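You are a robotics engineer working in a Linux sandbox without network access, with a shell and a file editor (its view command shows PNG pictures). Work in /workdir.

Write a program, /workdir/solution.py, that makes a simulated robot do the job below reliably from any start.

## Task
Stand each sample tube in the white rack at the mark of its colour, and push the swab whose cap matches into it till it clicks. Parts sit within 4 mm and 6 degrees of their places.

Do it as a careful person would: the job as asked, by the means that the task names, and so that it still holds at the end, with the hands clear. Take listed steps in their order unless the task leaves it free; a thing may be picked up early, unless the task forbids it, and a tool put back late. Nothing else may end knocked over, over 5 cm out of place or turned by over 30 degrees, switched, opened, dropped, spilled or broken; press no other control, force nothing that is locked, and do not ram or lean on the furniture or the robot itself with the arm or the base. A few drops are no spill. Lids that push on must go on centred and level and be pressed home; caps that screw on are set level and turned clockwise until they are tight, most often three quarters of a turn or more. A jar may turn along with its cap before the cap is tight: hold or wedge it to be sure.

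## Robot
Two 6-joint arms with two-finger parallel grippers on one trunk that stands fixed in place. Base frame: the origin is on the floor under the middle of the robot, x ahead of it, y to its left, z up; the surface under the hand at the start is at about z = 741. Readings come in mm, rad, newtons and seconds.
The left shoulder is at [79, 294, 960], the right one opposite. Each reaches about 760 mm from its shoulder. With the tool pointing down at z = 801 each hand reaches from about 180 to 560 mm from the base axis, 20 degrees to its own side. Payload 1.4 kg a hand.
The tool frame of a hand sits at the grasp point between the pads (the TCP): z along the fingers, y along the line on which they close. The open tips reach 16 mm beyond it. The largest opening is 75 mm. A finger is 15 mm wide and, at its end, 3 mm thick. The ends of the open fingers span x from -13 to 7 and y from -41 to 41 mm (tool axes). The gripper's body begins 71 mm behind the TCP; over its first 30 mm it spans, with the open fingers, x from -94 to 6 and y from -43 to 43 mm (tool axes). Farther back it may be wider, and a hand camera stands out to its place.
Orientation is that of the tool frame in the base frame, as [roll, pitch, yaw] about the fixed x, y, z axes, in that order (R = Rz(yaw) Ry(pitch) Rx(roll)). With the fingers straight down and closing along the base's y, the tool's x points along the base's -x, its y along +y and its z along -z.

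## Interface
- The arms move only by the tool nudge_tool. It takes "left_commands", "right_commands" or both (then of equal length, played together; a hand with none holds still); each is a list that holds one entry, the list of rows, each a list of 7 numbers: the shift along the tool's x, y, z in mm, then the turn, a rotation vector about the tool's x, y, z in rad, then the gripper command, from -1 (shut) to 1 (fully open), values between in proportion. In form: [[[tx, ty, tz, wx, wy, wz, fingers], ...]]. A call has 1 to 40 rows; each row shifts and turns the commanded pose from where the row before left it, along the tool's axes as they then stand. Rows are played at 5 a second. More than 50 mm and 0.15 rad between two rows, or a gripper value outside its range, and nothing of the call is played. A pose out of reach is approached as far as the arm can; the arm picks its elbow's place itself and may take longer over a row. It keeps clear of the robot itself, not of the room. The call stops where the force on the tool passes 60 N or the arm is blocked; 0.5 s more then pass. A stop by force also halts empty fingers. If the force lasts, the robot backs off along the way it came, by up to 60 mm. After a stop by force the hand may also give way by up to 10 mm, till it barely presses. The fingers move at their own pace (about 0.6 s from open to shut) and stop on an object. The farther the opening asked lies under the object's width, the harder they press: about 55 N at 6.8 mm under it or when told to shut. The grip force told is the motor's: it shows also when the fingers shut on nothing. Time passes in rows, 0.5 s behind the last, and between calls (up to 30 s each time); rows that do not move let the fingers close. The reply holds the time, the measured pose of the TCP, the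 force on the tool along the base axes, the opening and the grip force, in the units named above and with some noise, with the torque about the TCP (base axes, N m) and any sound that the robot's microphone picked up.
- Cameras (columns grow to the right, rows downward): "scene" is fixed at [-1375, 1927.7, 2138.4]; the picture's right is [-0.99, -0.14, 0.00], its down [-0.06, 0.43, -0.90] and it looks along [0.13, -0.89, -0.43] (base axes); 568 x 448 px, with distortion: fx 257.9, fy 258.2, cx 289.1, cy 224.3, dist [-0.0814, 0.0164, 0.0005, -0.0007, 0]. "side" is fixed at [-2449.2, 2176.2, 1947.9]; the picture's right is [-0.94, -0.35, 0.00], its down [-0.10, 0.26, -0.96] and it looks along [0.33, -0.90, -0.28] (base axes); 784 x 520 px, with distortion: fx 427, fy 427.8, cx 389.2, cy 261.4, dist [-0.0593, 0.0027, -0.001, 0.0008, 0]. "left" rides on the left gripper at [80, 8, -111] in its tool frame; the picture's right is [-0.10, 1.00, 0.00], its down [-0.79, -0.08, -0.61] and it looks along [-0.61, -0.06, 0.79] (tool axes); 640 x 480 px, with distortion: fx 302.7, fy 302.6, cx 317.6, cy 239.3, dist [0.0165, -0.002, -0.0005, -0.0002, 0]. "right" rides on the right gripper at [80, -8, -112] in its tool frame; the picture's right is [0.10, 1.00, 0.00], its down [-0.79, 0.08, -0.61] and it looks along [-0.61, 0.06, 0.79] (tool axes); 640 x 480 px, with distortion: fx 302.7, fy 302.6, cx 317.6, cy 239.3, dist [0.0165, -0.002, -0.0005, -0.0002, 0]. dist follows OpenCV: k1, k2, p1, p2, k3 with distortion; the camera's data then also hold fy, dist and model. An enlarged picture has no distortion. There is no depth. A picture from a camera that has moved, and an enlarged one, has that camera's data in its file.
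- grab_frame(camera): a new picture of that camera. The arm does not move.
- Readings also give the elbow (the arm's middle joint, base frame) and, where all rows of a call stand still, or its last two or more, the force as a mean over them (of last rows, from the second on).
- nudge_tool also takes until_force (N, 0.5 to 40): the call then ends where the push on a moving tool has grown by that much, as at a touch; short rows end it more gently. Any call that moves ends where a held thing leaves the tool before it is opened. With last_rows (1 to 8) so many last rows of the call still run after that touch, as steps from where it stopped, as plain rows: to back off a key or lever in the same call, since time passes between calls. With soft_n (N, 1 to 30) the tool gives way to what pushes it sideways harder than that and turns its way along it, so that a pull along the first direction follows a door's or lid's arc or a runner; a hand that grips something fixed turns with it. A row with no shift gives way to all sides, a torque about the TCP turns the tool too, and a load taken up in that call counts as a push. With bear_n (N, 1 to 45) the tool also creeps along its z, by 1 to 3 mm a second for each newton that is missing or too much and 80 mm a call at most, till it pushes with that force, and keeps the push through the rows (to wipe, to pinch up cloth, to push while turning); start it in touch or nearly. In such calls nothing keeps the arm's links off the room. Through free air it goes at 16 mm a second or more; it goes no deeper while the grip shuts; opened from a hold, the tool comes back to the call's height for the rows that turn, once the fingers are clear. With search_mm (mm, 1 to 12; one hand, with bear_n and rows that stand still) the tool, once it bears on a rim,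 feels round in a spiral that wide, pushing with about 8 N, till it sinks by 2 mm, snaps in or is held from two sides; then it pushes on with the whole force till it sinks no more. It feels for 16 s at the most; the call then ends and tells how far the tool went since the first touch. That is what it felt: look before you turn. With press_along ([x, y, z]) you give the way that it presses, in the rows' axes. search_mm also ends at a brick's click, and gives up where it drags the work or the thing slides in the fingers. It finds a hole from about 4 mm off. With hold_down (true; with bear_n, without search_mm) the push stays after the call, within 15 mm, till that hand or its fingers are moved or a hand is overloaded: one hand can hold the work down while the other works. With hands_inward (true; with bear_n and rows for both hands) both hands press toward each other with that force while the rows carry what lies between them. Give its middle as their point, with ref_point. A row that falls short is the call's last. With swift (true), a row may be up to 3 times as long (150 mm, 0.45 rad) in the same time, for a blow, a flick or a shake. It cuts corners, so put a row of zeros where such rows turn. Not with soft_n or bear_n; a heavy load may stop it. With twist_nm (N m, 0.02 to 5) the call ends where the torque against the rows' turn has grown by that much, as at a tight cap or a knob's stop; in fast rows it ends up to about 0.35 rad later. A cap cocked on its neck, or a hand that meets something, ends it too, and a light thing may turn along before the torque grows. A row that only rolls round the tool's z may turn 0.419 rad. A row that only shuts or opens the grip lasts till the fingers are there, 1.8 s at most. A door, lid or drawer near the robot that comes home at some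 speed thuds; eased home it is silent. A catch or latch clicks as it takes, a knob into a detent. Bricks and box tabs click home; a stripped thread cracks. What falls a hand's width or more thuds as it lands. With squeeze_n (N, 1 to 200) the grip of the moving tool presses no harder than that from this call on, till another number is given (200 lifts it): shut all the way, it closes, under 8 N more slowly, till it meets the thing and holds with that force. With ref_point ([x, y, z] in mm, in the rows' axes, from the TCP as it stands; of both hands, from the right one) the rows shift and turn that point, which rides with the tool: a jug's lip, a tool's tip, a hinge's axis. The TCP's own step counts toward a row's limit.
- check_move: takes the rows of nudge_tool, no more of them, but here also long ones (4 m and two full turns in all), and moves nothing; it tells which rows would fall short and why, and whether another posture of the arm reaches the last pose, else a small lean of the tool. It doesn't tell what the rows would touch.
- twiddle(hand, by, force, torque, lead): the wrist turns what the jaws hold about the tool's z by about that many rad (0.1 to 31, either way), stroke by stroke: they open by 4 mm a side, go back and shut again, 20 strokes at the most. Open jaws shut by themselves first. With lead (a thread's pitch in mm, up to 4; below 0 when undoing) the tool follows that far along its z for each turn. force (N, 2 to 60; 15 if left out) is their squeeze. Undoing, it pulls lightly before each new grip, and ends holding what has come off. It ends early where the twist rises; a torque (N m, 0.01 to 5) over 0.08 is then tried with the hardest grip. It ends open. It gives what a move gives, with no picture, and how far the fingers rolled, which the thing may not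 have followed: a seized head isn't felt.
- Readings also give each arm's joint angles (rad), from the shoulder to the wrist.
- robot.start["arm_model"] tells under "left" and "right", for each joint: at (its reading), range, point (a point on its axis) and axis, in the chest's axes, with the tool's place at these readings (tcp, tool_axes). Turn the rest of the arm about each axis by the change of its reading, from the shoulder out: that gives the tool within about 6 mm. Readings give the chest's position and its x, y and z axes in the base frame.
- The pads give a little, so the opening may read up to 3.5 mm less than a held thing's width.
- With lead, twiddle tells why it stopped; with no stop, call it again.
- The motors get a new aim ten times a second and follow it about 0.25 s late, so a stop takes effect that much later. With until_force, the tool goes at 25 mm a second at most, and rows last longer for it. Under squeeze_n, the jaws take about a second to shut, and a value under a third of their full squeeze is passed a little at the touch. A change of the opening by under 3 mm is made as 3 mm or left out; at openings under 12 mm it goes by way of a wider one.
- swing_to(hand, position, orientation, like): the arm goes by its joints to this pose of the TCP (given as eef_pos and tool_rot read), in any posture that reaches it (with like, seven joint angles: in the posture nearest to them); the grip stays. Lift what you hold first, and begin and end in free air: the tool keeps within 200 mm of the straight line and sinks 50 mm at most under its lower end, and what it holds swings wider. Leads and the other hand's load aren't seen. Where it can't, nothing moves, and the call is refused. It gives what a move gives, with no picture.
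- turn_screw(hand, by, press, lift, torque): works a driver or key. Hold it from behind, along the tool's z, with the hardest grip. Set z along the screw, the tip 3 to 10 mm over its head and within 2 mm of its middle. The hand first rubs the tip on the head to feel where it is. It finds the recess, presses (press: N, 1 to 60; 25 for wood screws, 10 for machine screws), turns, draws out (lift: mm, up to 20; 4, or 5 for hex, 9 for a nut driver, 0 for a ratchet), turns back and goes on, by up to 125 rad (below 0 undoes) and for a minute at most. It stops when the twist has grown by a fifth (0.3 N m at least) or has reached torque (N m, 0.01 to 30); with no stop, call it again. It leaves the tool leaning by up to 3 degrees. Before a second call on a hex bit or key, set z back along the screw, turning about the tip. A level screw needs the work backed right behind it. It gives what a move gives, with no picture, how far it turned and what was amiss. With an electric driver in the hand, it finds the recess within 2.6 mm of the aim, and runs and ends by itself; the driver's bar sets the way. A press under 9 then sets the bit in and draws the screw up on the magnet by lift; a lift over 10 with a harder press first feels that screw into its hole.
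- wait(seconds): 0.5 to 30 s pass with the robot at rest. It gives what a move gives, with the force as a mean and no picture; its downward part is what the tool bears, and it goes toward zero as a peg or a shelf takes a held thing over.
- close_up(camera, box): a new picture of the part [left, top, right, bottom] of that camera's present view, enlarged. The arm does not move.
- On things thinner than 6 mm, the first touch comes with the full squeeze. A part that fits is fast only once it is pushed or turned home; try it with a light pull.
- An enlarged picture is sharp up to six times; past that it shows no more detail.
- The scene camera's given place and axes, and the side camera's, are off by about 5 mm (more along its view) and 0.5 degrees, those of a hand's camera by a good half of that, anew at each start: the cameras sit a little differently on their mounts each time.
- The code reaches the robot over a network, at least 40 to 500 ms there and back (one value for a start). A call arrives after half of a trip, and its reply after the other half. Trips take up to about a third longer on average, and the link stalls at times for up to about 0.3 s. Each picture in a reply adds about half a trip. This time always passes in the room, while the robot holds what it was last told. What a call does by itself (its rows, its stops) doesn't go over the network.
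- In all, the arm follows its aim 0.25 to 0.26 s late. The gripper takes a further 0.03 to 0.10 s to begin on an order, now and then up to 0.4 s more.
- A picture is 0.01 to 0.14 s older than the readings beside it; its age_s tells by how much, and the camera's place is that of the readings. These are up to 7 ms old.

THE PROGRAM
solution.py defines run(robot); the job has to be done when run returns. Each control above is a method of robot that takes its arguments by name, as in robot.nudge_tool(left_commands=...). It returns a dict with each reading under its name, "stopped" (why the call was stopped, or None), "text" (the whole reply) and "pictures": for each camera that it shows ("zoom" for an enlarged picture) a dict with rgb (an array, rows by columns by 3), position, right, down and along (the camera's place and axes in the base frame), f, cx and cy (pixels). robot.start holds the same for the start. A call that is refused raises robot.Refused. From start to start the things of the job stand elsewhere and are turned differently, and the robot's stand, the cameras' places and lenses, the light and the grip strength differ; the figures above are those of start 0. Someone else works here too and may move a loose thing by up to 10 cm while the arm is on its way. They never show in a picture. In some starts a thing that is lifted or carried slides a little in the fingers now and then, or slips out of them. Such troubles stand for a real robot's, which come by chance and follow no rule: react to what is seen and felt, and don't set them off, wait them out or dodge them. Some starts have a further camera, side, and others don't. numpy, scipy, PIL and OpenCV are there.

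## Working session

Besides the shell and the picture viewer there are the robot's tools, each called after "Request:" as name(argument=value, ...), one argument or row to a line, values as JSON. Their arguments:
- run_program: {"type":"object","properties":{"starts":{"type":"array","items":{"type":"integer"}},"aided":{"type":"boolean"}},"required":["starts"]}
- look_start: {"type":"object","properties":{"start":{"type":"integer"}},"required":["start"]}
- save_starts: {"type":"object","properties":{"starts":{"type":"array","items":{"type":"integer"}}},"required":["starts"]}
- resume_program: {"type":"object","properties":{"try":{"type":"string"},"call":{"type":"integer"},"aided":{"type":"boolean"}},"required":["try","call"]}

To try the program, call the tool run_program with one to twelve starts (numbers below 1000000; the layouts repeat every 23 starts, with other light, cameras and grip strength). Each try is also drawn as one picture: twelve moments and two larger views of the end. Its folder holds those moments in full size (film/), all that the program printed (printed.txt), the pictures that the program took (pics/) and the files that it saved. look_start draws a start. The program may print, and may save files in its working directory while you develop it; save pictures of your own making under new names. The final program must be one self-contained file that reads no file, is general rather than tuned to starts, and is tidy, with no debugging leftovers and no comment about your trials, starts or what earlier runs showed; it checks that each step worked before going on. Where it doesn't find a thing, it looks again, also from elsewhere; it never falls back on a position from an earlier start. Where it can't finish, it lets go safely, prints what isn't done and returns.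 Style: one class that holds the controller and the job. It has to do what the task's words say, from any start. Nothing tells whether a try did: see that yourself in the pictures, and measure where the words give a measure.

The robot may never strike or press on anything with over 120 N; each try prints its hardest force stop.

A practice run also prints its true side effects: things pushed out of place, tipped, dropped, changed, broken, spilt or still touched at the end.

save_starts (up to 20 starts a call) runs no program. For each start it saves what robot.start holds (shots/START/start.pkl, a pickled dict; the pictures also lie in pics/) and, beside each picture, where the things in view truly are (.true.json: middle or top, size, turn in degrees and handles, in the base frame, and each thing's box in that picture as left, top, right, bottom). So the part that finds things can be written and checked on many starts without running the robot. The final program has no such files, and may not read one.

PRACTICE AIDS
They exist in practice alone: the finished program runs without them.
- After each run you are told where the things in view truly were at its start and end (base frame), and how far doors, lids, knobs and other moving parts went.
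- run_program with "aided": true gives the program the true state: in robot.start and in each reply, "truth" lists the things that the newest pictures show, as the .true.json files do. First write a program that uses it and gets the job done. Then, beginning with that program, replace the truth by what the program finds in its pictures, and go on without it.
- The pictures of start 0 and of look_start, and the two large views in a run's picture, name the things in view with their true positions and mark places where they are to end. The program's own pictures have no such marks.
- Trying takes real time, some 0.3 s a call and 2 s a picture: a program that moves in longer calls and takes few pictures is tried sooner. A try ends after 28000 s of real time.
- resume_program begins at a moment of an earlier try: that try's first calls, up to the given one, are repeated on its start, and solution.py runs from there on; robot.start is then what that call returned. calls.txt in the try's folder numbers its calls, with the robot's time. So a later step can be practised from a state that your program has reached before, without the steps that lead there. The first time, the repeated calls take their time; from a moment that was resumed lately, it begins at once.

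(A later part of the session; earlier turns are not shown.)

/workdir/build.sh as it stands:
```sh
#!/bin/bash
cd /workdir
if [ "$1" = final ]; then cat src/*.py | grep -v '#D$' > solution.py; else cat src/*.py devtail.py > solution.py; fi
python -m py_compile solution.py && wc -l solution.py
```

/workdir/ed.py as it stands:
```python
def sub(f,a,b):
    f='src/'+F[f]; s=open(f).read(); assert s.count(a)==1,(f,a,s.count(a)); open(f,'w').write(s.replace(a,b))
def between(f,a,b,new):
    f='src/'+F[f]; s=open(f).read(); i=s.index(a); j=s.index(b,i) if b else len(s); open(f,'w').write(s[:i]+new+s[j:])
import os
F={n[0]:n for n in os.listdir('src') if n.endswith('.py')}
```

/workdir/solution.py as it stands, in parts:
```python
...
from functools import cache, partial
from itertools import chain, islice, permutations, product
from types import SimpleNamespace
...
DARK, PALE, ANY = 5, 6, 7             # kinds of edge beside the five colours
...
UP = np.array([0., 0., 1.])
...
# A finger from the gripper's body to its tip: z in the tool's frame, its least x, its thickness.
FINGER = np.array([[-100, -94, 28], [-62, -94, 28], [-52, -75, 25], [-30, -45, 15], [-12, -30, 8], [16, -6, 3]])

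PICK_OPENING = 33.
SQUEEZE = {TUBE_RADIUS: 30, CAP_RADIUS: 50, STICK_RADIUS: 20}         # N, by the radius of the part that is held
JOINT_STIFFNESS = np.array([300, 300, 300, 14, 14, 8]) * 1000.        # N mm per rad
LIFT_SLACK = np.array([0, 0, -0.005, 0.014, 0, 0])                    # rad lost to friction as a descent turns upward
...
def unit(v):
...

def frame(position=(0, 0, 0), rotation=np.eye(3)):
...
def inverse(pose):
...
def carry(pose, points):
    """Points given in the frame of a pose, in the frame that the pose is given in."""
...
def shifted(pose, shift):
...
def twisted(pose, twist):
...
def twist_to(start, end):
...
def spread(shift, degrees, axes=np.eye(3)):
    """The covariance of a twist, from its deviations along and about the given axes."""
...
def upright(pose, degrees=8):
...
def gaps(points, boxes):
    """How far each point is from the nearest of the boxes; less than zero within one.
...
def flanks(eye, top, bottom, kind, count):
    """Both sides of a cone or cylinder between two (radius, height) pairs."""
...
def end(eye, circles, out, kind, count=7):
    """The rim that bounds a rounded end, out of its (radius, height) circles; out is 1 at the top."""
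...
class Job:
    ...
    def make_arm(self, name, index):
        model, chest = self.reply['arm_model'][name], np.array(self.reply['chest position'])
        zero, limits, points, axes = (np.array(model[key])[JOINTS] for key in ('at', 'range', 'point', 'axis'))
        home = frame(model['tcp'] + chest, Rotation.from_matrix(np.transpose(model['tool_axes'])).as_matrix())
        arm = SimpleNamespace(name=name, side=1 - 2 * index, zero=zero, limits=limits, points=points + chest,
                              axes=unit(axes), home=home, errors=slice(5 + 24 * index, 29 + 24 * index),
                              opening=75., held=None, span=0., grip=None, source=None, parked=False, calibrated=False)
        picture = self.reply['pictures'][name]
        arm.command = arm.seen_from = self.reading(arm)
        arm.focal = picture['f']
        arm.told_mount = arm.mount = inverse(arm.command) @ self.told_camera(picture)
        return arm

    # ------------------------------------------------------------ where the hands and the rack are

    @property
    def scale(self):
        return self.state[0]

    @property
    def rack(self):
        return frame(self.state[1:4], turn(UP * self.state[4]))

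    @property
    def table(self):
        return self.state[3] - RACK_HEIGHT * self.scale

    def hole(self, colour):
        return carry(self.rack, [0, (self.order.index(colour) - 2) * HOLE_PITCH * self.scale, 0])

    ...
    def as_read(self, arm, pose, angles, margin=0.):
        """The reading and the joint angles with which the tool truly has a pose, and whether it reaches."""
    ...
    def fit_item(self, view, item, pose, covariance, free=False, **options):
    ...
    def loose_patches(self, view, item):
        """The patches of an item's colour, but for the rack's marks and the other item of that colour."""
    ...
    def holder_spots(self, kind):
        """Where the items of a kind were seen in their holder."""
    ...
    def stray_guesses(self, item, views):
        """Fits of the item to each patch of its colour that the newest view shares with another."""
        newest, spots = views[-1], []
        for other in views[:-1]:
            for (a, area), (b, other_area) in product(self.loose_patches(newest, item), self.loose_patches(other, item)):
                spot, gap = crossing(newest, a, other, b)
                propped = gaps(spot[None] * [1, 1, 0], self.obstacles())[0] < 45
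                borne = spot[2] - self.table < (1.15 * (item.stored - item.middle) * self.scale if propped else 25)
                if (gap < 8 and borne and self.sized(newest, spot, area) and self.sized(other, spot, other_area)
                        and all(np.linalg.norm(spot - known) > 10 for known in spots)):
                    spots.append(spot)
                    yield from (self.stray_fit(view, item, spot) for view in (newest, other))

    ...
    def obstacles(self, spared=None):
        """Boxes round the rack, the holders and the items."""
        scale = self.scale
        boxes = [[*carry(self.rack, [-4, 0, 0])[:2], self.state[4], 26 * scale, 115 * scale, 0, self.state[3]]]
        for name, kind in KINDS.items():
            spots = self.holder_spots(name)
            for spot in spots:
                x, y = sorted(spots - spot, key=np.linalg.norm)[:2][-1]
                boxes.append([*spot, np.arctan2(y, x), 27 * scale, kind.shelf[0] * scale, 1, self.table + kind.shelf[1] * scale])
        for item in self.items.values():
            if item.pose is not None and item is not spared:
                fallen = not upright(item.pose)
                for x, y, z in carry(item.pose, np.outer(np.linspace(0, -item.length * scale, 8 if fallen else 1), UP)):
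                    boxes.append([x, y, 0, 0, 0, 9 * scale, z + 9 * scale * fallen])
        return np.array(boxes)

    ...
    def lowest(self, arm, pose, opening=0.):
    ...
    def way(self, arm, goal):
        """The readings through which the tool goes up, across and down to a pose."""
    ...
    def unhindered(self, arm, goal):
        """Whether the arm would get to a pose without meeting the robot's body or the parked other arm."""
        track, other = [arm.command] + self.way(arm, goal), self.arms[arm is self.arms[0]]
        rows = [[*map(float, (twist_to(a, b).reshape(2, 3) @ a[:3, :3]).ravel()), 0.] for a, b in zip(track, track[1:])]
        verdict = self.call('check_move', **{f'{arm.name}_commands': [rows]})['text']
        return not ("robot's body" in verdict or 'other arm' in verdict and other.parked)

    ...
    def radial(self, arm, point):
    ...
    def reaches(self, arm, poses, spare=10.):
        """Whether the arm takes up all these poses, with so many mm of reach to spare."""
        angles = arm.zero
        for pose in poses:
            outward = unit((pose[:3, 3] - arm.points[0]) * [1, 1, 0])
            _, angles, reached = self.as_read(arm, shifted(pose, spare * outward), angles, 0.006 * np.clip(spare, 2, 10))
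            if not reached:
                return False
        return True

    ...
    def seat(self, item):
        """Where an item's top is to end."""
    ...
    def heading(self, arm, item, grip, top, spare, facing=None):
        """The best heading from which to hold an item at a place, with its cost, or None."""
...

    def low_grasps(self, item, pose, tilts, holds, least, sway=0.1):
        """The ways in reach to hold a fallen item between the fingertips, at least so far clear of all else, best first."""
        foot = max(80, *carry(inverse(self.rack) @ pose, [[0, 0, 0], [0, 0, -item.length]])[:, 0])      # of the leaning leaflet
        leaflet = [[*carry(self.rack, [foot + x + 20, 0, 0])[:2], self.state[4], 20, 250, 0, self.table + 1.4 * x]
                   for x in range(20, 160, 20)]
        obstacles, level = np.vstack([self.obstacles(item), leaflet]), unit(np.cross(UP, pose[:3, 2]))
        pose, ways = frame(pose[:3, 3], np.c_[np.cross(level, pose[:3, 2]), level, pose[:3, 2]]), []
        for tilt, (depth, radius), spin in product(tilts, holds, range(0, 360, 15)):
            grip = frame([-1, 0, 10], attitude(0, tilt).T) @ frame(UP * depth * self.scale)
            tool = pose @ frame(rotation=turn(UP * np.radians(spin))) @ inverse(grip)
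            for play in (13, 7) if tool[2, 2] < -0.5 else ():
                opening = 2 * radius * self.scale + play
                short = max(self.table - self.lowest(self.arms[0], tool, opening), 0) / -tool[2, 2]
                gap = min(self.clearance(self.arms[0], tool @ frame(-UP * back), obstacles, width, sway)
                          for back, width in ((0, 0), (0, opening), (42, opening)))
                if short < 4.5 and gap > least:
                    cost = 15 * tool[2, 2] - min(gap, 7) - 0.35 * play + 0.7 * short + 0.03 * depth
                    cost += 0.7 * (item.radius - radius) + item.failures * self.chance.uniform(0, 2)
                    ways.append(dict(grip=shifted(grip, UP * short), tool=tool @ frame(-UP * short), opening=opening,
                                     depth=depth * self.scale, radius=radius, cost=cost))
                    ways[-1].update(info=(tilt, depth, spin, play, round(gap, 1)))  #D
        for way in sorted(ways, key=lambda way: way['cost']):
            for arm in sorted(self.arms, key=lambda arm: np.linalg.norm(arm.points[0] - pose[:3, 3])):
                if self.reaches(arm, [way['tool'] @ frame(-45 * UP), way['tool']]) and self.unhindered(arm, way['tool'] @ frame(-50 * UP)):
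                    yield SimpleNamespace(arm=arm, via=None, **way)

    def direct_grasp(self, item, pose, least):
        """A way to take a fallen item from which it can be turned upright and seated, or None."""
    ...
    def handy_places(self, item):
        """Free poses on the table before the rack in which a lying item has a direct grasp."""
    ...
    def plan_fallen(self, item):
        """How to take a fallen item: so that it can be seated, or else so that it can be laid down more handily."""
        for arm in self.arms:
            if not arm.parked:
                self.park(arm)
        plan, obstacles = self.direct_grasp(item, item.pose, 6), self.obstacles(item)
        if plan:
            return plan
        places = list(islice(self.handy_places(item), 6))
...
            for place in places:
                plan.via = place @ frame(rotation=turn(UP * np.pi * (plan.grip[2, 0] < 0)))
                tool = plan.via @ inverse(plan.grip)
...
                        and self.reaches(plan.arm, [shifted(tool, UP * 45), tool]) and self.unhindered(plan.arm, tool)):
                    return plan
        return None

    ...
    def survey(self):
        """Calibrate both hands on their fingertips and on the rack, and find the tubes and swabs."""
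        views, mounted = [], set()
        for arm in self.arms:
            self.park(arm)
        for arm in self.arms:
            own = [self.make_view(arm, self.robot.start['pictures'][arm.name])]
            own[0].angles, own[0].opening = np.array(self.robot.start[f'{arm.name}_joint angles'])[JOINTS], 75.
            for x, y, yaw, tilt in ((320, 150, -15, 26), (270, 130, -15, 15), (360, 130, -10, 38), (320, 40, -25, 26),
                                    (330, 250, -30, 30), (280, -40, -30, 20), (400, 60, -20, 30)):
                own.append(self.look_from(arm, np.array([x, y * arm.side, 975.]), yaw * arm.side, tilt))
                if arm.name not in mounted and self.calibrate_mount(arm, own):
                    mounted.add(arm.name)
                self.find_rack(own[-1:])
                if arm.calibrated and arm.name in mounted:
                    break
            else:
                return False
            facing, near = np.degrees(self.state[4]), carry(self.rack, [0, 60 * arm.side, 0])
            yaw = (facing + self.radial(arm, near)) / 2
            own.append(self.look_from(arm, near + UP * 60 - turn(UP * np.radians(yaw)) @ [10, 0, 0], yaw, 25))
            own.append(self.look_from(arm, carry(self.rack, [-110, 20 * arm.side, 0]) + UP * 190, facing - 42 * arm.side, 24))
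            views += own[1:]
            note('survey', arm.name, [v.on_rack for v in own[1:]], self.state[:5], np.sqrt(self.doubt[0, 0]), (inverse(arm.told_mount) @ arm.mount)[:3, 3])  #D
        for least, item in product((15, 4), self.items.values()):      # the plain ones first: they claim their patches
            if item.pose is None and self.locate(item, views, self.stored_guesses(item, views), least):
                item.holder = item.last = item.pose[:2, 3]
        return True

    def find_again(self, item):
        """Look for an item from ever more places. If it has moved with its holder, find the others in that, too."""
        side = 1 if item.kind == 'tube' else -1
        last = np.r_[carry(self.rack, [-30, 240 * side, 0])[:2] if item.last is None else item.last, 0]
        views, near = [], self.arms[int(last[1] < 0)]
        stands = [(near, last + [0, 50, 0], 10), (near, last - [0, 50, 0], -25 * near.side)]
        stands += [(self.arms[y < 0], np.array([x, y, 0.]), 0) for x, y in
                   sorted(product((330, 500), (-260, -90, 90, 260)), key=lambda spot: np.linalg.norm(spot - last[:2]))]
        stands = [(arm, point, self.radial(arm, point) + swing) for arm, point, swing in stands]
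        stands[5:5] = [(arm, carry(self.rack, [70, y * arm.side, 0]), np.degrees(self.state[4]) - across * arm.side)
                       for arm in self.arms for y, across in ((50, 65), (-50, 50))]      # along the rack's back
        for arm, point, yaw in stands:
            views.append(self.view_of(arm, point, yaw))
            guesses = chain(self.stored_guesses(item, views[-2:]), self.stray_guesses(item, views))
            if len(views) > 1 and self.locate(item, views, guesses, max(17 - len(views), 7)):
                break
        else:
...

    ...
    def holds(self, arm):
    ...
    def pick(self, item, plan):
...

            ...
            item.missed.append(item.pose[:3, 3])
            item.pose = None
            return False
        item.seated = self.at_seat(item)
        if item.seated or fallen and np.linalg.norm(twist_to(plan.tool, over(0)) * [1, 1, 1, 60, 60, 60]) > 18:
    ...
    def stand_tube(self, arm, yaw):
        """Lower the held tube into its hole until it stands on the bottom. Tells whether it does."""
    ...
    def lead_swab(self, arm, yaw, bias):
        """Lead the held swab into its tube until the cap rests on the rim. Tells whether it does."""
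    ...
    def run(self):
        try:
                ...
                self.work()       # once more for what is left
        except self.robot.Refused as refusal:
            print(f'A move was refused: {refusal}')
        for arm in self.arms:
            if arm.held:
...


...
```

Request:
run_program(
  starts=[121,116,117,120,125],
)

```text
start 121: the program ran to its end; ended at 1177 s after 771 calls; force stops 0; side effects: none; picture: runs/023_start121/film.png
truly, at the start (base frame, mm): red banded tube middle [503.0, 201.0, 783.0], turned -112.0 degrees; yellow banded tube middle [386.0, 249.0, 783.0], turned -112.0 degrees; green banded tube middle [542.0, 185.0, 783.0], turned -112.0 degrees; blue banded tube middle [425.0, 233.0, 783.0], turned -112.0 degrees; purple banded tube middle [464.0, 217.0, 783.0], turned -112.0 degrees; red capped swab middle [478.0, -183.0, 792.0], turned -108.0 degrees; blue capped swab middle [438.0, -170.0, 792.0], turned -108.0 degrees; label card middle [335.0, 466.0, 763.0], turned -84.0 degrees; label block middle [350.0, 467.0, 748.0], turned -84.0 degrees; teal swab middle [475.0, 491.0, 748.0], turned 6.0 degrees; teal swab middle [473.0, 518.0, 748.0], turned 6.0 degrees; teal swab middle [478.0, 465.0, 748.0], turned 6.0 degrees; teal swab middle [470.0, 544.0, 748.0], turned 6.0 degrees; oil stained swab middle [481.0, 439.0, 747.0], turned 6.0 degrees; swab rest middle [478.0, 465.0, 740.0], turned -84.0 degrees; teal swab middle [483.0, 413.0, 748.0], turned 6.0 degrees
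truly, at the end (base frame, mm): red banded tube middle [487.0, 79.0, 784.0], turned -107.0 degrees; yellow banded tube middle [492.0, 35.0, 784.0], turned -112.0 degrees; green banded tube middle [496.0, -11.0, 784.0], turned -106.0 degrees; blue banded tube middle [501.0, -55.0, 784.0], turned -115.0 degrees; purple banded tube middle [505.0, -101.0, 784.0], turned -112.0 degrees; red capped swab middle [488.0, 79.0, 804.0], turned -90.0 degrees; yellow capped swab middle [492.0, 34.0, 804.0], turned 166.0 degrees; green capped swab middle [496.0, -11.0, 804.0], turned -106.0 degrees; blue capped swab middle [501.0, -55.0, 804.0], turned -109.0 degrees; purple capped swab middle [505.0, -101.0, 804.0], turned 131.0 degrees; label card middle [335.0, 466.0, 763.0], turned -84.0 degrees; label block middle [350.0, 467.0, 748.0], turned -84.0 degrees; swab rest middle [478.0, 465.0, 740.0], turned -84.0 degrees; grey tube block middle [465.0, 217.0, 748.0], turned -112.0 degrees; swab stand middle [519.0, -196.0, 776.0], turned -108.0 degrees
done: 10 troubles 6 lost 4

start 116: the program ran to its end; ended at 1081 s after 759 calls; force stops 0; side effects: none; picture: runs/023_start116/film.png
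truly, at the start (base frame, mm): red banded tube middle [444.0, 229.0, 782.0], turned -112.0 degrees; yellow banded tube middle [333.0, 275.0, 782.0], turned -112.0 degrees; green banded tube middle [482.0, 214.0, 782.0], turned -112.0 degrees; blue banded tube middle [370.0, 260.0, 782.0], turned -112.0 degrees; purple banded tube middle [407.0, 245.0, 782.0], turned -112.0 degrees; red capped swab middle [314.0, -187.0, 790.0], turned -95.0 degrees; yellow capped swab middle [434.0, -198.0, 790.0], turned -95.0 degrees; green capped swab middle [354.0, -190.0, 790.0], turned -95.0 degrees; blue capped swab middle [274.0, -183.0, 790.0], turned -95.0 degrees; purple capped swab middle [394.0, -194.0, 790.0], turned -95.0 degrees; swab stand middle [354.0, -190.0, 775.0], turned -95.0 degrees; grey tube block middle [407.0, 245.0, 749.0], turned -112.0 degrees; sample swab leaflet middle [645.0, -48.0, 862.0], turned -89.0 degrees; teal swab middle [480.0, 380.0, 750.0], turned -4.0 degrees; label card middle [344.0, 475.0, 765.0], turned -94.0 degrees; teal swab middle [482.0, 404.0, 750.0], turned -4.0 degrees
truly, at the end (base frame, mm): red banded tube middle [430.0, 65.0, 783.0], turned -111.0 degrees; yellow banded tube middle [427.0, 22.0, 783.0], turned -176.0 degrees; green banded tube middle [424.0, -22.0, 783.0], turned -114.0 degrees; blue banded tube middle [422.0, -64.0, 783.0], turned -114.0 degrees; purple banded tube middle [419.0, -107.0, 783.0], turned -43.0 degrees; red capped swab middle [431.0, 65.0, 802.0], turned 73.0 degrees; yellow capped swab middle [427.0, 22.0, 801.0], turned -99.0 degrees; green capped swab middle [424.0, -22.0, 802.0], turned -108.0 degrees; blue capped swab middle [421.0, -64.0, 802.0], turned -141.0 degrees; purple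 capped swab middle [419.0, -107.0, 802.0], turned -111.0 degrees; label card middle [344.0, 475.0, 765.0], turned -94.0 degrees; label block middle [359.0, 474.0, 749.0], turned -94.0 degrees; swab stand middle [357.0, -188.0, 775.0], turned -96.0 degrees; grey tube block middle [411.0, 243.0, 749.0], turned -112.0 degrees; teal swab middle [480.0, 380.0, 750.0], turned -4.0 degrees; teal swab middle [482.0, 404.0, 750.0], turned -4.0 degrees
done: 10 troubles 4 lost 4

start 117: the program ran to its end; ended at 1130 s after 716 calls; force stops 0; side effects: none; picture: runs/023_start117/film.png
truly, at the start (base frame, mm): red banded tube middle [536.0, 143.0, 793.0], turned -109.0 degrees; yellow banded tube middle [413.0, 185.0, 793.0], turned -109.0 degrees; green banded tube middle [577.0, 129.0, 793.0], turned -109.0 degrees; blue banded tube middle [454.0, 171.0, 793.0], turned -109.0 degrees; purple banded tube middle [495.0, 157.0, 793.0], turned -109.0 degrees; red capped swab middle [468.0, -256.0, 802.0], turned -100.0 degrees; yellow capped swab middle [596.0, -278.0, 802.0], turned -100.0 degrees; green capped swab middle [510.0, -264.0, 802.0], turned -100.0 degrees; blue capped swab middle [425.0, -249.0, 802.0], turned -100.0 degrees; purple capped swab middle [553.0, -271.0, 802.0], turned -100.0 degrees; label card middle [378.0, 430.0, 772.0], turned -91.0 degrees; label block middle [393.0, 430.0, 756.0], turned -91.0 degrees; teal swab middle [521.0, 460.0, 755.0], turned -1.0 degrees; teal swab middle [521.0, 436.0, 755.0], turned -1.0 degrees; teal swab middle [521.0, 483.0, 755.0], turned -1.0 degrees; teal swab middle [520.0, 413.0, 755.0], turned -1.0 degrees
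truly, at the end (base frame, mm): red banded tube middle [483.0, 31.0, 794.0], turned 164.0 degrees; yellow banded tube middle [482.0, -15.0, 794.0], turned -139.0 degrees; green banded tube middle [482.0, -62.0, 794.0], turned -115.0 degrees; blue banded tube middle [480.0, -108.0, 794.0], turned -114.0 degrees; purple banded tube middle [480.0, -155.0, 794.0], turned -116.0 degrees; red capped swab middle [484.0, 31.0, 814.0], turned -52.0 degrees; yellow capped swab middle [482.0, -15.0, 814.0], turned -122.0 degrees; green capped swab middle [482.0, -62.0, 814.0], turned -95.0 degrees; blue capped swab middle [480.0, -109.0, 814.0], turned -100.0 degrees; purple capped swab middle [479.0, -155.0, 814.0], turned -94.0 degrees; label card middle [378.0, 430.0, 772.0], turned -91.0 degrees; label block middle [393.0, 430.0, 756.0], turned -91.0 degrees; swab stand middle [512.0, -263.0, 785.0], turned -100.0 degrees; teal swab middle [519.0, 366.0, 755.0], turned -1.0 degrees; oil stained swab middle [520.0, 389.0, 755.0], turned -1.0 degrees; teal swab middle [519.0, 342.0, 755.0], turned -1.0 degrees
done: 10 troubles 5 lost 5

start 120: the program ran to its end; ended at 1035 s after 634 calls; force stops 0; side effects: none; picture: runs/023_start120/film.png
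truly, at the start (base frame, mm): red banded tube middle [525.0, 241.0, 792.0], turned -66.0 degrees; yellow banded tube middle [401.0, 185.0, 792.0], turned -66.0 degrees; green banded tube middle [566.0, 260.0, 792.0], turned -66.0 degrees; blue banded tube middle [442.0, 204.0, 792.0], turned -66.0 degrees; purple banded tube middle [483.0, 222.0, 792.0], turned -66.0 degrees; red capped swab middle [358.0, -183.0, 801.0], turned -122.0 degrees; yellow capped swab middle [473.0, -256.0, 801.0], turned -122.0 degrees; green capped swab middle [396.0, -208.0, 801.0], turned -122.0 degrees; blue capped swab middle [320.0, -159.0, 801.0], turned -122.0 degrees; purple capped swab middle [435.0, -232.0, 801.0], turned -122.0 degrees; label card middle [361.0, 491.0, 768.0], turned -91.0 degrees; label block middle [376.0, 491.0, 753.0], turned -91.0 degrees; swab stand middle [396.0, -208.0, 783.0], turned -122.0 degrees; teal swab middle [503.0, 473.0, 752.0], turned -1.0 degrees; teal swab middle [503.0, 498.0, 752.0], turned -1.0 degrees; oil stained swab middle [502.0, 449.0, 752.0], turned -1.0 degrees
truly, at the end (base frame, mm): red banded tube middle [466.0, 97.0, 793.0], turned -64.0 degrees; yellow banded tube middle [464.0, 47.0, 793.0], turned -55.0 degrees; green banded tube middle [464.0, -1.0, 793.0], turned -70.0 degrees; blue banded tube middle [463.0, -50.0, 793.0], turned -155.0 degrees; purple banded tube middle [462.0, -98.0, 793.0], turned -85.0 degrees; red capped swab middle [466.0, 97.0, 814.0], turned 83.0 degrees; yellow capped swab middle [464.0, 47.0, 814.0], turned -103.0 degrees; green capped swab middle [464.0, -1.0, 814.0], turned 56.0 degrees; blue capped swab middle [463.0, -50.0, 814.0], turned -145.0 degrees; purple capped swab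 middle [462.0, -98.0, 814.0], turned -130.0 degrees; label card middle [361.0, 491.0, 768.0], turned -91.0 degrees; label block middle [376.0, 491.0, 753.0], turned -91.0 degrees; swab stand middle [406.0, -207.0, 783.0], turned -124.0 degrees; teal swab middle [501.0, 399.0, 752.0], turned -1.0 degrees; teal swab middle [502.0, 424.0, 752.0], turned -1.0 degrees; oil stained swab middle [502.0, 449.0, 752.0], turned -1.0 degrees
done: 10 troubles 4 lost 4

start 125: the program ran to its end; ended at 1153 s after 919 calls; force stops 0; side effects: none; picture: runs/023_start125/film.png
truly, at the start (base frame, mm): red banded tube middle [396.0, 303.0, 781.0], turned -61.0 degrees; yellow banded tube middle [287.0, 243.0, 781.0], turned -61.0 degrees; green banded tube middle [432.0, 322.0, 781.0], turned -61.0 degrees; blue banded tube middle [323.0, 263.0, 781.0], turned -61.0 degrees; purple banded tube middle [359.0, 283.0, 781.0], turned -61.0 degrees; red capped swab middle [379.0, -130.0, 790.0], turned -100.0 degrees; yellow capped swab middle [500.0, -152.0, 790.0], turned -100.0 degrees; green capped swab middle [419.0, -137.0, 790.0], turned -100.0 degrees; blue capped swab middle [338.0, -122.0, 790.0], turned -100.0 degrees; purple capped swab middle [460.0, -145.0, 790.0], turned -100.0 degrees; grey tube block middle [359.0, 283.0, 747.0], turned -61.0 degrees; sample swab leaflet middle [600.0, 182.0, 862.0], turned -89.0 degrees; teal swab middle [447.0, 494.0, 748.0], turned 4.0 degrees; teal swab middle [445.0, 518.0, 748.0], turned 4.0 degrees; label card middle [299.0, 571.0, 763.0], turned -86.0 degrees; swab stand middle [419.0, -137.0, 774.0], turned -100.0 degrees
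truly, at the end (base frame, mm): red banded tube middle [437.0, 177.0, 782.0], turned -72.0 degrees; yellow banded tube middle [440.0, 133.0, 782.0], turned -50.0 degrees; green banded tube middle [443.0, 89.0, 782.0], turned -74.0 degrees; blue banded tube middle [446.0, 45.0, 782.0], turned 129.0 degrees; purple banded tube middle [449.0, 0.0, 782.0], turned 5.0 degrees; red capped swab middle [437.0, 177.0, 802.0], turned 41.0 degrees; yellow capped swab middle [441.0, 133.0, 802.0], turned -98.0 degrees; green capped swab middle [444.0, 89.0, 802.0], turned 18.0 degrees; blue capped swab middle [447.0, 45.0, 802.0], turned -97.0 degrees; purple capped swab middle [448.0, 0.0, 802.0], turned -103.0 degrees; grey tube block middle [366.0, 282.0, 747.0], turned -61.0 degrees; label card middle [299.0, 571.0, 763.0], turned -86.0 degrees; label block middle [314.0, 571.0, 747.0], turned -86.0 degrees; teal swab middle [442.0, 565.0, 748.0], turned 4.0 degrees; swab rest middle [442.0, 565.0, 740.0], turned -86.0 degrees; teal swab middle [440.0, 588.0, 748.0], turned 4.0 degrees
done: 10 troubles 7 lost 5
```

```bash
cd /workdir && cp -r src tmp/src_v5 && ./build.sh final && awk 'length>120 {print NR": "$0}' solution.py; python -m pyflakes solution.py 2>&1 | head; which black ruff flake8 2>/dev/null
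```

```text
1269 solution.py
220:                               flanks(eye, (2.65, -94), (2.65, -99), ANY, 3), end(eye, [(1.4, -SWAB_LENGTH)], -1, ANY, 3)])
285:     finger = (back > 0) & (aside > -1.5 - 0.06 * view.opening) & (aside < 6 + 0.3 * back + 0.5 * np.maximum(back - 25, 0))
473:             reading=self.told_camera(picture) @ inverse(arm.told_mount), angles=self.angles(arm), opening=self.width(arm))
580:         fits = [self.fit_item(view, item, guess, spread([4, 4, 2], [3, 3, 8]), not upright(guess), reaches=(5, 2.5, 1.5, 1))
588:             for (a, area), (b, other_area) in product(self.loose_patches(newest, item), self.loose_patches(other, item)):
599:         fits = [self.fit_item(view, item, pose, spread([3, 3, 1.5], 1 if upright(pose) else 2), not upright(pose), reaches=(4, 2, 1))
636:         return not (self.reply['stopped'] or any(words in self.reply['text'] for words in ('stopped in row', 'out of reach')))
652:                 way = [twisted(a, share * twist_to(a, b)) for a, b in zip(leg, leg[1:]) for share in np.linspace(0, 1, 9)]
696:         points = np.vstack([finger, finger * [1, -1, 1], [-44, 0, -120], [-44, 0, -175], [45, 0, -115], arm.mount[:3, 3]])
707:                 boxes.append([*spot, np.arctan2(y, x), 27 * scale, kind.shelf[0] * scale, 1, self.table + kind.shelf[1] * scale])
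746:         if stations and np.abs(swing[3:]).max() > 1.1:      # a wide turn follows the joints, to keep the wrist in its range
791:             _, angles, reached = self.as_read(arm, shifted(pose, spare * outward), angles, 0.006 * np.clip(spare, 2, 10))
822:                     and self.reaches(arm, [self.raised(arm, low, grip, item), low], spare) and self.unhindered(arm, low)):
828:         headings = (self.heading(arm, item, grip, self.seat(item), spare, np.degrees(self.state[4])) for spare in spares)
835:             cost = abs(tilt - 25) + 0.03 * np.linalg.norm((item.pose[:3, 3] - arm.points[0])[:2]) + 0.05 * (22 - spare) ** 2
847:         """The ways in reach to hold a fallen item between the fingertips, at least so far clear of all else, best first."""
848:         foot = max(80, *carry(inverse(self.rack) @ pose, [[0, 0, 0], [0, 0, -item.length]])[:, 0])      # of the leaning leaflet
868:                 if self.reaches(arm, [way['tool'] @ frame(-45 * UP), way['tool']]) and self.unhindered(arm, way['tool'] @ frame(-50 * UP)):
873:         plans = (plan for tilt in (31, 42, 53, 58, 63) for plan in self.low_grasps(item, pose, [tilt], item.holds[:1], least))
882:             if gaps(carry(poses[0], along), obstacles).min() > 18 and all(self.direct_grasp(item, pose, 8) for pose in poses[1:]):
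894:         for plan in self.low_grasps(item, item.pose, (*range(-135, -44, 15), *range(45, 136, 15)), item.holds, -3, 0.05):
898:                 if (self.clearance(plan.arm, tool, obstacles, sway=0.1) > 8 and self.lowest(plan.arm, tool) > self.table - 2
941:             own.append(self.look_from(arm, carry(self.rack, [-110, 20 * arm.side, 0]) + UP * 190, facing - 42 * arm.side, 24))
997:         for leans, slides, enough in (([0], [0], 0.85), ([-6, -3, 3, 6], [0], 0.75), (range(-30, 31, 3), [0, -7, 7, -14], 0)):
1055:             return frame(carry(item.pose, -UP * plan.depth) + back * height - rotation @ carry(plan.grip, -UP * plan.depth), rotation)
1224:                 item.seated = self.stand_tube(arm, heading[0]) if item.kind == 'tube' else self.lead_swab(arm, heading[0], bias)
1241:             items.sort(key=lambda item: np.inf if item.pose is None else np.linalg.norm(item.pose[:3, 3] - arm.points[0]))
python3.13: No module named pyflakes
```

```bash
cd /workdir && python - <<'E'
from ed import *
sub('b',"flanks(eye, (2.65, -94), (2.65, -99), ANY, 3), end(","flanks(eye, (2.65, -94), (2.65, -99), ANY, 3),\n                              end(")
sub('b',"""    finger = (back > 0) & (aside > -1.5 - 0.06 * view.opening) & (aside < 6 + 0.3 * back + 0.5 * np.maximum(back - 25, 0))
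""","""    thickness = 6 + 0.3 * back + 0.5 * np.maximum(back - 25, 0)
    finger = (back > 0) & (aside > -1.5 - 0.06 * view.opening) & (aside < thickness)
""")
sub('c',"inverse(arm.told_mount), angles=self.angles(arm), opening","inverse(arm.told_mount),\n            angles=self.angles(arm), opening")
sub('c',"""        fits = [self.fit_item(view, item, guess, spread([4, 4, 2], [3, 3, 8]), not upright(guess), reaches=(5, 2.5, 1.5, 1))
""","""        covariance = spread([4, 4, 2], [3, 3, 8])
        fits = [self.fit_item(view, item, guess, covariance, not upright(guess), reaches=(5, 2.5, 1.5, 1))
""")
sub('c',"""        newest, spots = views[-1], []
        for other in views[:-1]:
            for (a, area), (b, other_area) in product(self.loose_patches(newest, item), self.loose_patches(other, item)):
""","""        newest, spots = views[-1], []
        fresh = self.loose_patches(newest, item)
        for other in views[:-1]:
            for (a, area), (b, other_area) in product(fresh, self.loose_patches(other, item)):
""")
sub('c',"""        fits = [self.fit_item(view, item, pose, spread([3, 3, 1.5], 1 if upright(pose) else 2), not upright(pose), reaches=(4, 2, 1))
                for view in views]
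""","""        covariance = spread([3, 3, 1.5], 1 if upright(pose) else 2)
        fits = [self.fit_item(view, item, pose, covariance, not upright(pose), reaches=(4, 2, 1)) for view in views]
""")
sub('d',"""        return not (self.reply['stopped'] or any(words in self.reply['text'] for words in ('stopped in row', 'out of reach')))
""","""        text = self.reply['text']
        return not (self.reply['stopped'] or 'stopped in row' in text or 'out of reach' in text)
""")
sub('d',"""                way = [twisted(a, share * twist_to(a, b)) for a, b in zip(leg, leg[1:]) for share in np.linspace(0, 1, 9)]
""","""                way = [twisted(a, share * twist_to(a, b)) for a, b in pairwise(leg) for share in np.linspace(0, 1, 9)]
""")
sub('d',"for a, b in zip(track, track[1:])]","for a, b in pairwise(track)]")
sub('a',"islice, permutations","islice, pairwise, permutations")
sub('d',"""        points = np.vstack([finger, finger * [1, -1, 1], [-44, 0, -120], [-44, 0, -175], [45, 0, -115], arm.mount[:3, 3]])
        return carry(pose, points), np.r_[np.zeros(2 * len(finger)), 36, 48, 14, 28]
""","""        points = np.vstack([finger, finger * [1, -1, 1], HAND_BALLS[:, :3], arm.mount[:3, 3]])
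        return carry(pose, points), np.r_[np.zeros(2 * len(finger)), HAND_BALLS[:, 3], CAMERA_RADIUS]
""")
sub('a',"""[-12, -30, 8], [16, -6, 3]])
""","""[-12, -30, 8], [16, -6, 3]])
# Balls round the gripper's body, the wrist and the camera's bracket: middle in the tool's frame, radius.
HAND_BALLS = np.array([[-44, 0, -120, 36], [-44, 0, -175, 48], [45, 0, -115, 14]])
CAMERA_RADIUS = 28.
""")
sub('d',"""            spots = self.holder_spots(name)
""","""            spots, (width, height) = self.holder_spots(name), kind.shelf
""")
sub('d',"kind.shelf[0] * scale, 1, self.table + kind.shelf[1] * scale","width * scale, 1, self.table + height * scale")
sub('d',"""        if stations and np.abs(swing[3:]).max() > 1.1:      # a wide turn follows the joints, to keep the wrist in its range
""","""        if stations and np.abs(swing[3:]).max() > 1.1:
            # A wide turn follows the joints, to keep the wrist in its range.
""")
sub('d',"""        angles = arm.zero
        for pose in poses:
            outward = unit((pose[:3, 3] - arm.points[0]) * [1, 1, 0])
            _, angles, reached = self.as_read(arm, shifted(pose, spare * outward), angles, 0.006 * np.clip(spare, 2, 10))
""","""        angles, margin = arm.zero, 0.006 * np.clip(spare, 2, 10)
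        for pose in poses:
            outward = unit((pose[:3, 3] - arm.points[0]) * [1, 1, 0])
            _, angles, reached = self.as_read(arm, shifted(pose, spare * outward), angles, margin)
""")
sub('d',"low], spare) and self.unhindered(arm, low)):","low], spare)\n                    and self.unhindered(arm, low)):")
sub('d',"""        headings = (self.heading(arm, item, grip, self.seat(item), spare, np.degrees(self.state[4])) for spare in spares)
""","""        headings = (self.heading(arm, item, grip, self.seat(item), spare, self.facing) for spare in spares)
""")
sub('c',"""    @property
    def table(self):""","""    @property
    def facing(self):
        \"\"\"The heading in degrees that meets the rack's front squarely.\"\"\"
        return np.degrees(self.state[4])

    @property
    def table(self):""")
sub('d',"""            cost = abs(tilt - 25) + 0.03 * np.linalg.norm((item.pose[:3, 3] - arm.points[0])[:2]) + 0.05 * (22 - spare) ** 2
""","""            distance = np.linalg.norm((item.pose[:3, 3] - arm.points[0])[:2])
            cost = abs(tilt - 25) + 0.03 * distance + 0.05 * (22 - spare) ** 2
""")
between('d',"    def low_grasps(","        pose, ways = frame(",'''    def leaflet(self, item, pose):
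        """Boxes in steps for the leaflet that leans behind the rack; its foot is beyond an item in this pose."""
        foot = max(80, *carry(inverse(self.rack) @ pose, [[0, 0, 0], [0, 0, -item.length]])[:, 0])
        return [[*carry(self.rack, [foot + x + 20, 0, 0])[:2], self.state[4], 20, 250, 0, self.table + 1.4 * x]
                for x in range(20, 160, 20)]

    def low_grasps(self, item, pose, tilts, holds, least, sway=0.1):
        """The ways in reach to hold a fallen item in the fingertips, at least so far clear of all else, best first."""
        obstacles, level = np.vstack([self.obstacles(item), self.leaflet(item, pose)]), unit(np.cross(UP, pose[:3, 2]))
''')
sub('d',"""            for arm in sorted(self.arms, key=lambda arm: np.linalg.norm(arm.points[0] - pose[:3, 3])):
                if self.reaches(arm, [way['tool'] @ frame(-45 * UP), way['tool']]) and self.unhindered(arm, way['tool'] @ frame(-50 * UP)):
""","""            approach = way['tool'] @ frame(-48 * UP)
            for arm in sorted(self.arms, key=lambda arm: np.linalg.norm(arm.points[0] - pose[:3, 3])):
                if self.reaches(arm, [approach, way['tool']]) and self.unhindered(arm, approach):
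""")
sub('d',"""        plans = (plan for tilt in (31, 42, 53, 58, 63) for plan in self.low_grasps(item, pose, [tilt], item.holds[:1], least))
""","""        plans = (plan for tilt in (31, 42, 53, 58, 63)
                 for plan in self.low_grasps(item, pose, [tilt], item.holds[:1], least))
""")
sub('d',"""            if gaps(carry(poses[0], along), obstacles).min() > 18 and all(self.direct_grasp(item, pose, 8) for pose in poses[1:]):
""","""            free = gaps(carry(poses[0], along), obstacles).min() > 18
            if free and all(self.direct_grasp(item, pose, 8) for pose in poses[1:]):
""")
sub('d',"""        places = list(islice(self.handy_places(item), 6))
        for plan in self.low_grasps(item, item.pose, (*range(-135, -44, 15), *range(45, 136, 15)), item.holds, -3, 0.05):
""","""        places, tilts = list(islice(self.handy_places(item), 6)), (*range(-135, -44, 15), *range(45, 136, 15))
        for plan in self.low_grasps(item, item.pose, tilts, item.holds, -3, 0.05):
""")
sub('d',"sway=0.1) > 8 and self.lowest(","sway=0.1) > 8\n                        and self.lowest(")
sub('e',"""            facing, near = np.degrees(self.state[4]), carry(self.rack, [0, 60 * arm.side, 0])
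            yaw = (facing + self.radial(arm, near)) / 2
""","""            near, far = carry(self.rack, [[0, 60 * arm.side, 60], [-110, 20 * arm.side, 190]])
            yaw = (self.facing + self.radial(arm, near)) / 2
""")
sub('e',"near + UP * 60 - turn","near - turn")
sub('e',"carry(self.rack, [-110, 20 * arm.side, 0]) + UP * 190, facing - 42","far, self.facing - 42")
sub('e',"np.degrees(self.state[4]) - across","self.facing - across")
sub('e',"""        for leans, slides, enough in (([0], [0], 0.85), ([-6, -3, 3, 6], [0], 0.75), (range(-30, 31, 3), [0, -7, 7, -14], 0)):
""","""        searches = ([0], [0], 0.85), ([-6, -3, 3, 6], [0], 0.75), (range(-30, 31, 3), [0, -7, 7, -14], 0)
        for leans, slides, enough in searches:
""")
sub('e',"""            return frame(carry(item.pose, -UP * plan.depth) + back * height - rotation @ carry(plan.grip, -UP * plan.depth), rotation)
""","""            hold = -UP * plan.depth
            return frame(carry(item.pose, hold) + back * height - rotation @ carry(plan.grip, hold), rotation)
""")
sub('e',"""                item.seated = self.stand_tube(arm, heading[0]) if item.kind == 'tube' else self.lead_swab(arm, heading[0], bias)
""","""                yaw, _ = heading
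                item.seated = self.stand_tube(arm, yaw) if item.kind == 'tube' else self.lead_swab(arm, yaw, bias)
""")
sub('e',"""                    return
                item.pose = None
""","""                    return
""")
sub('e',"""            items.sort(key=lambda item: np.inf if item.pose is None else np.linalg.norm(item.pose[:3, 3] - arm.points[0]))
""","""            items.sort(key=lambda item: np.inf if item.last is None else np.linalg.norm(item.last - arm.points[0][:2]))
""")
sub('e',"""        except self.robot.Refused as refusal:
            print(f'A move was refused: {refusal}')
""","""        except (self.robot.Refused, np.linalg.LinAlgError) as error:
            print(f'The work was broken off: {error}')
""")
E
sed -i 's/arm\.points\[0\]/arm.shoulder/g' src/*.py && python - <<'E'
import os; os.chdir('/workdir')
from ed import *
sub('c',"""        picture = self.reply['pictures'][name]
        arm.command =""","""        picture = self.reply['pictures'][name]
        arm.shoulder = arm.points[0]
        arm.command =""")
E
./build.sh final && awk 'length>120 {print NR": "$0}' solution.py; cat > lint.py <<'E'
import ast,sys,builtins,re
src=open('solution.py').read(); t=ast.parse(src)
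for f in ast.walk(t):
    if isinstance(f,ast.FunctionDef):
        st={n.id for n in ast.walk(f) if isinstance(n,ast.Name) and isinstance(n.ctx,ast.Store)}|{a.arg for a in f.args.args}
        ld={n.id for n in ast.walk(f) if isinstance(n,ast.Name) and isinstance(n.ctx,ast.Load)}
        if st-ld-{'_','self'}: print(f.name,'unused',st-ld-{'_','self'})
        if len(re.findall(r'\b'+f.name+r'\b',src))<2 and f.name!='__init__': print('unused function',f.name)
ld={n.id for n in ast.walk(t) if isinstance(n,ast.Name) and isinstance(n.ctx,ast.Load)}
st={n.id for n in ast.walk(t) if isinstance(n,ast.Name) and isinstance(n.ctx,ast.Store)}|{n.arg for n in ast.walk(t) if isinstance(n,ast.arg)}|{n.name for n in ast.walk(t) if isinstance(n,(ast.FunctionDef,ast.ClassDef))}
imp={(a.asname or a.name) for n in ast.walk(t) if isinstance(n,(ast.Import,ast.ImportFrom)) for a in n.names}
print('undefined',ld-st-imp-set(dir(builtins)),'unused imports',imp-ld,'unused consts',{s for s in st-ld if s.isupper()})
at_ld={n.attr for n in ast.walk(t) if isinstance(n,ast.Attribute) and isinstance(n.ctx,ast.Load)}
at_st={n.attr for n in ast.walk(t) if isinstance(n,ast.Attribute) and isinstance(n.ctx,ast.Store)}|{k.arg for n in ast.walk(t) if isinstance(n,ast.Call) and getattr(n.func,'id','')=='SimpleNamespace' for k in n.keywords if k.arg}
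print('unread attrs',at_st-at_ld)
E
python lint.py; ./build.sh
```

```text
1296 solution.py
undefined set() unused imports set() unused consts set()
unread attrs set()
1353 solution.py
```

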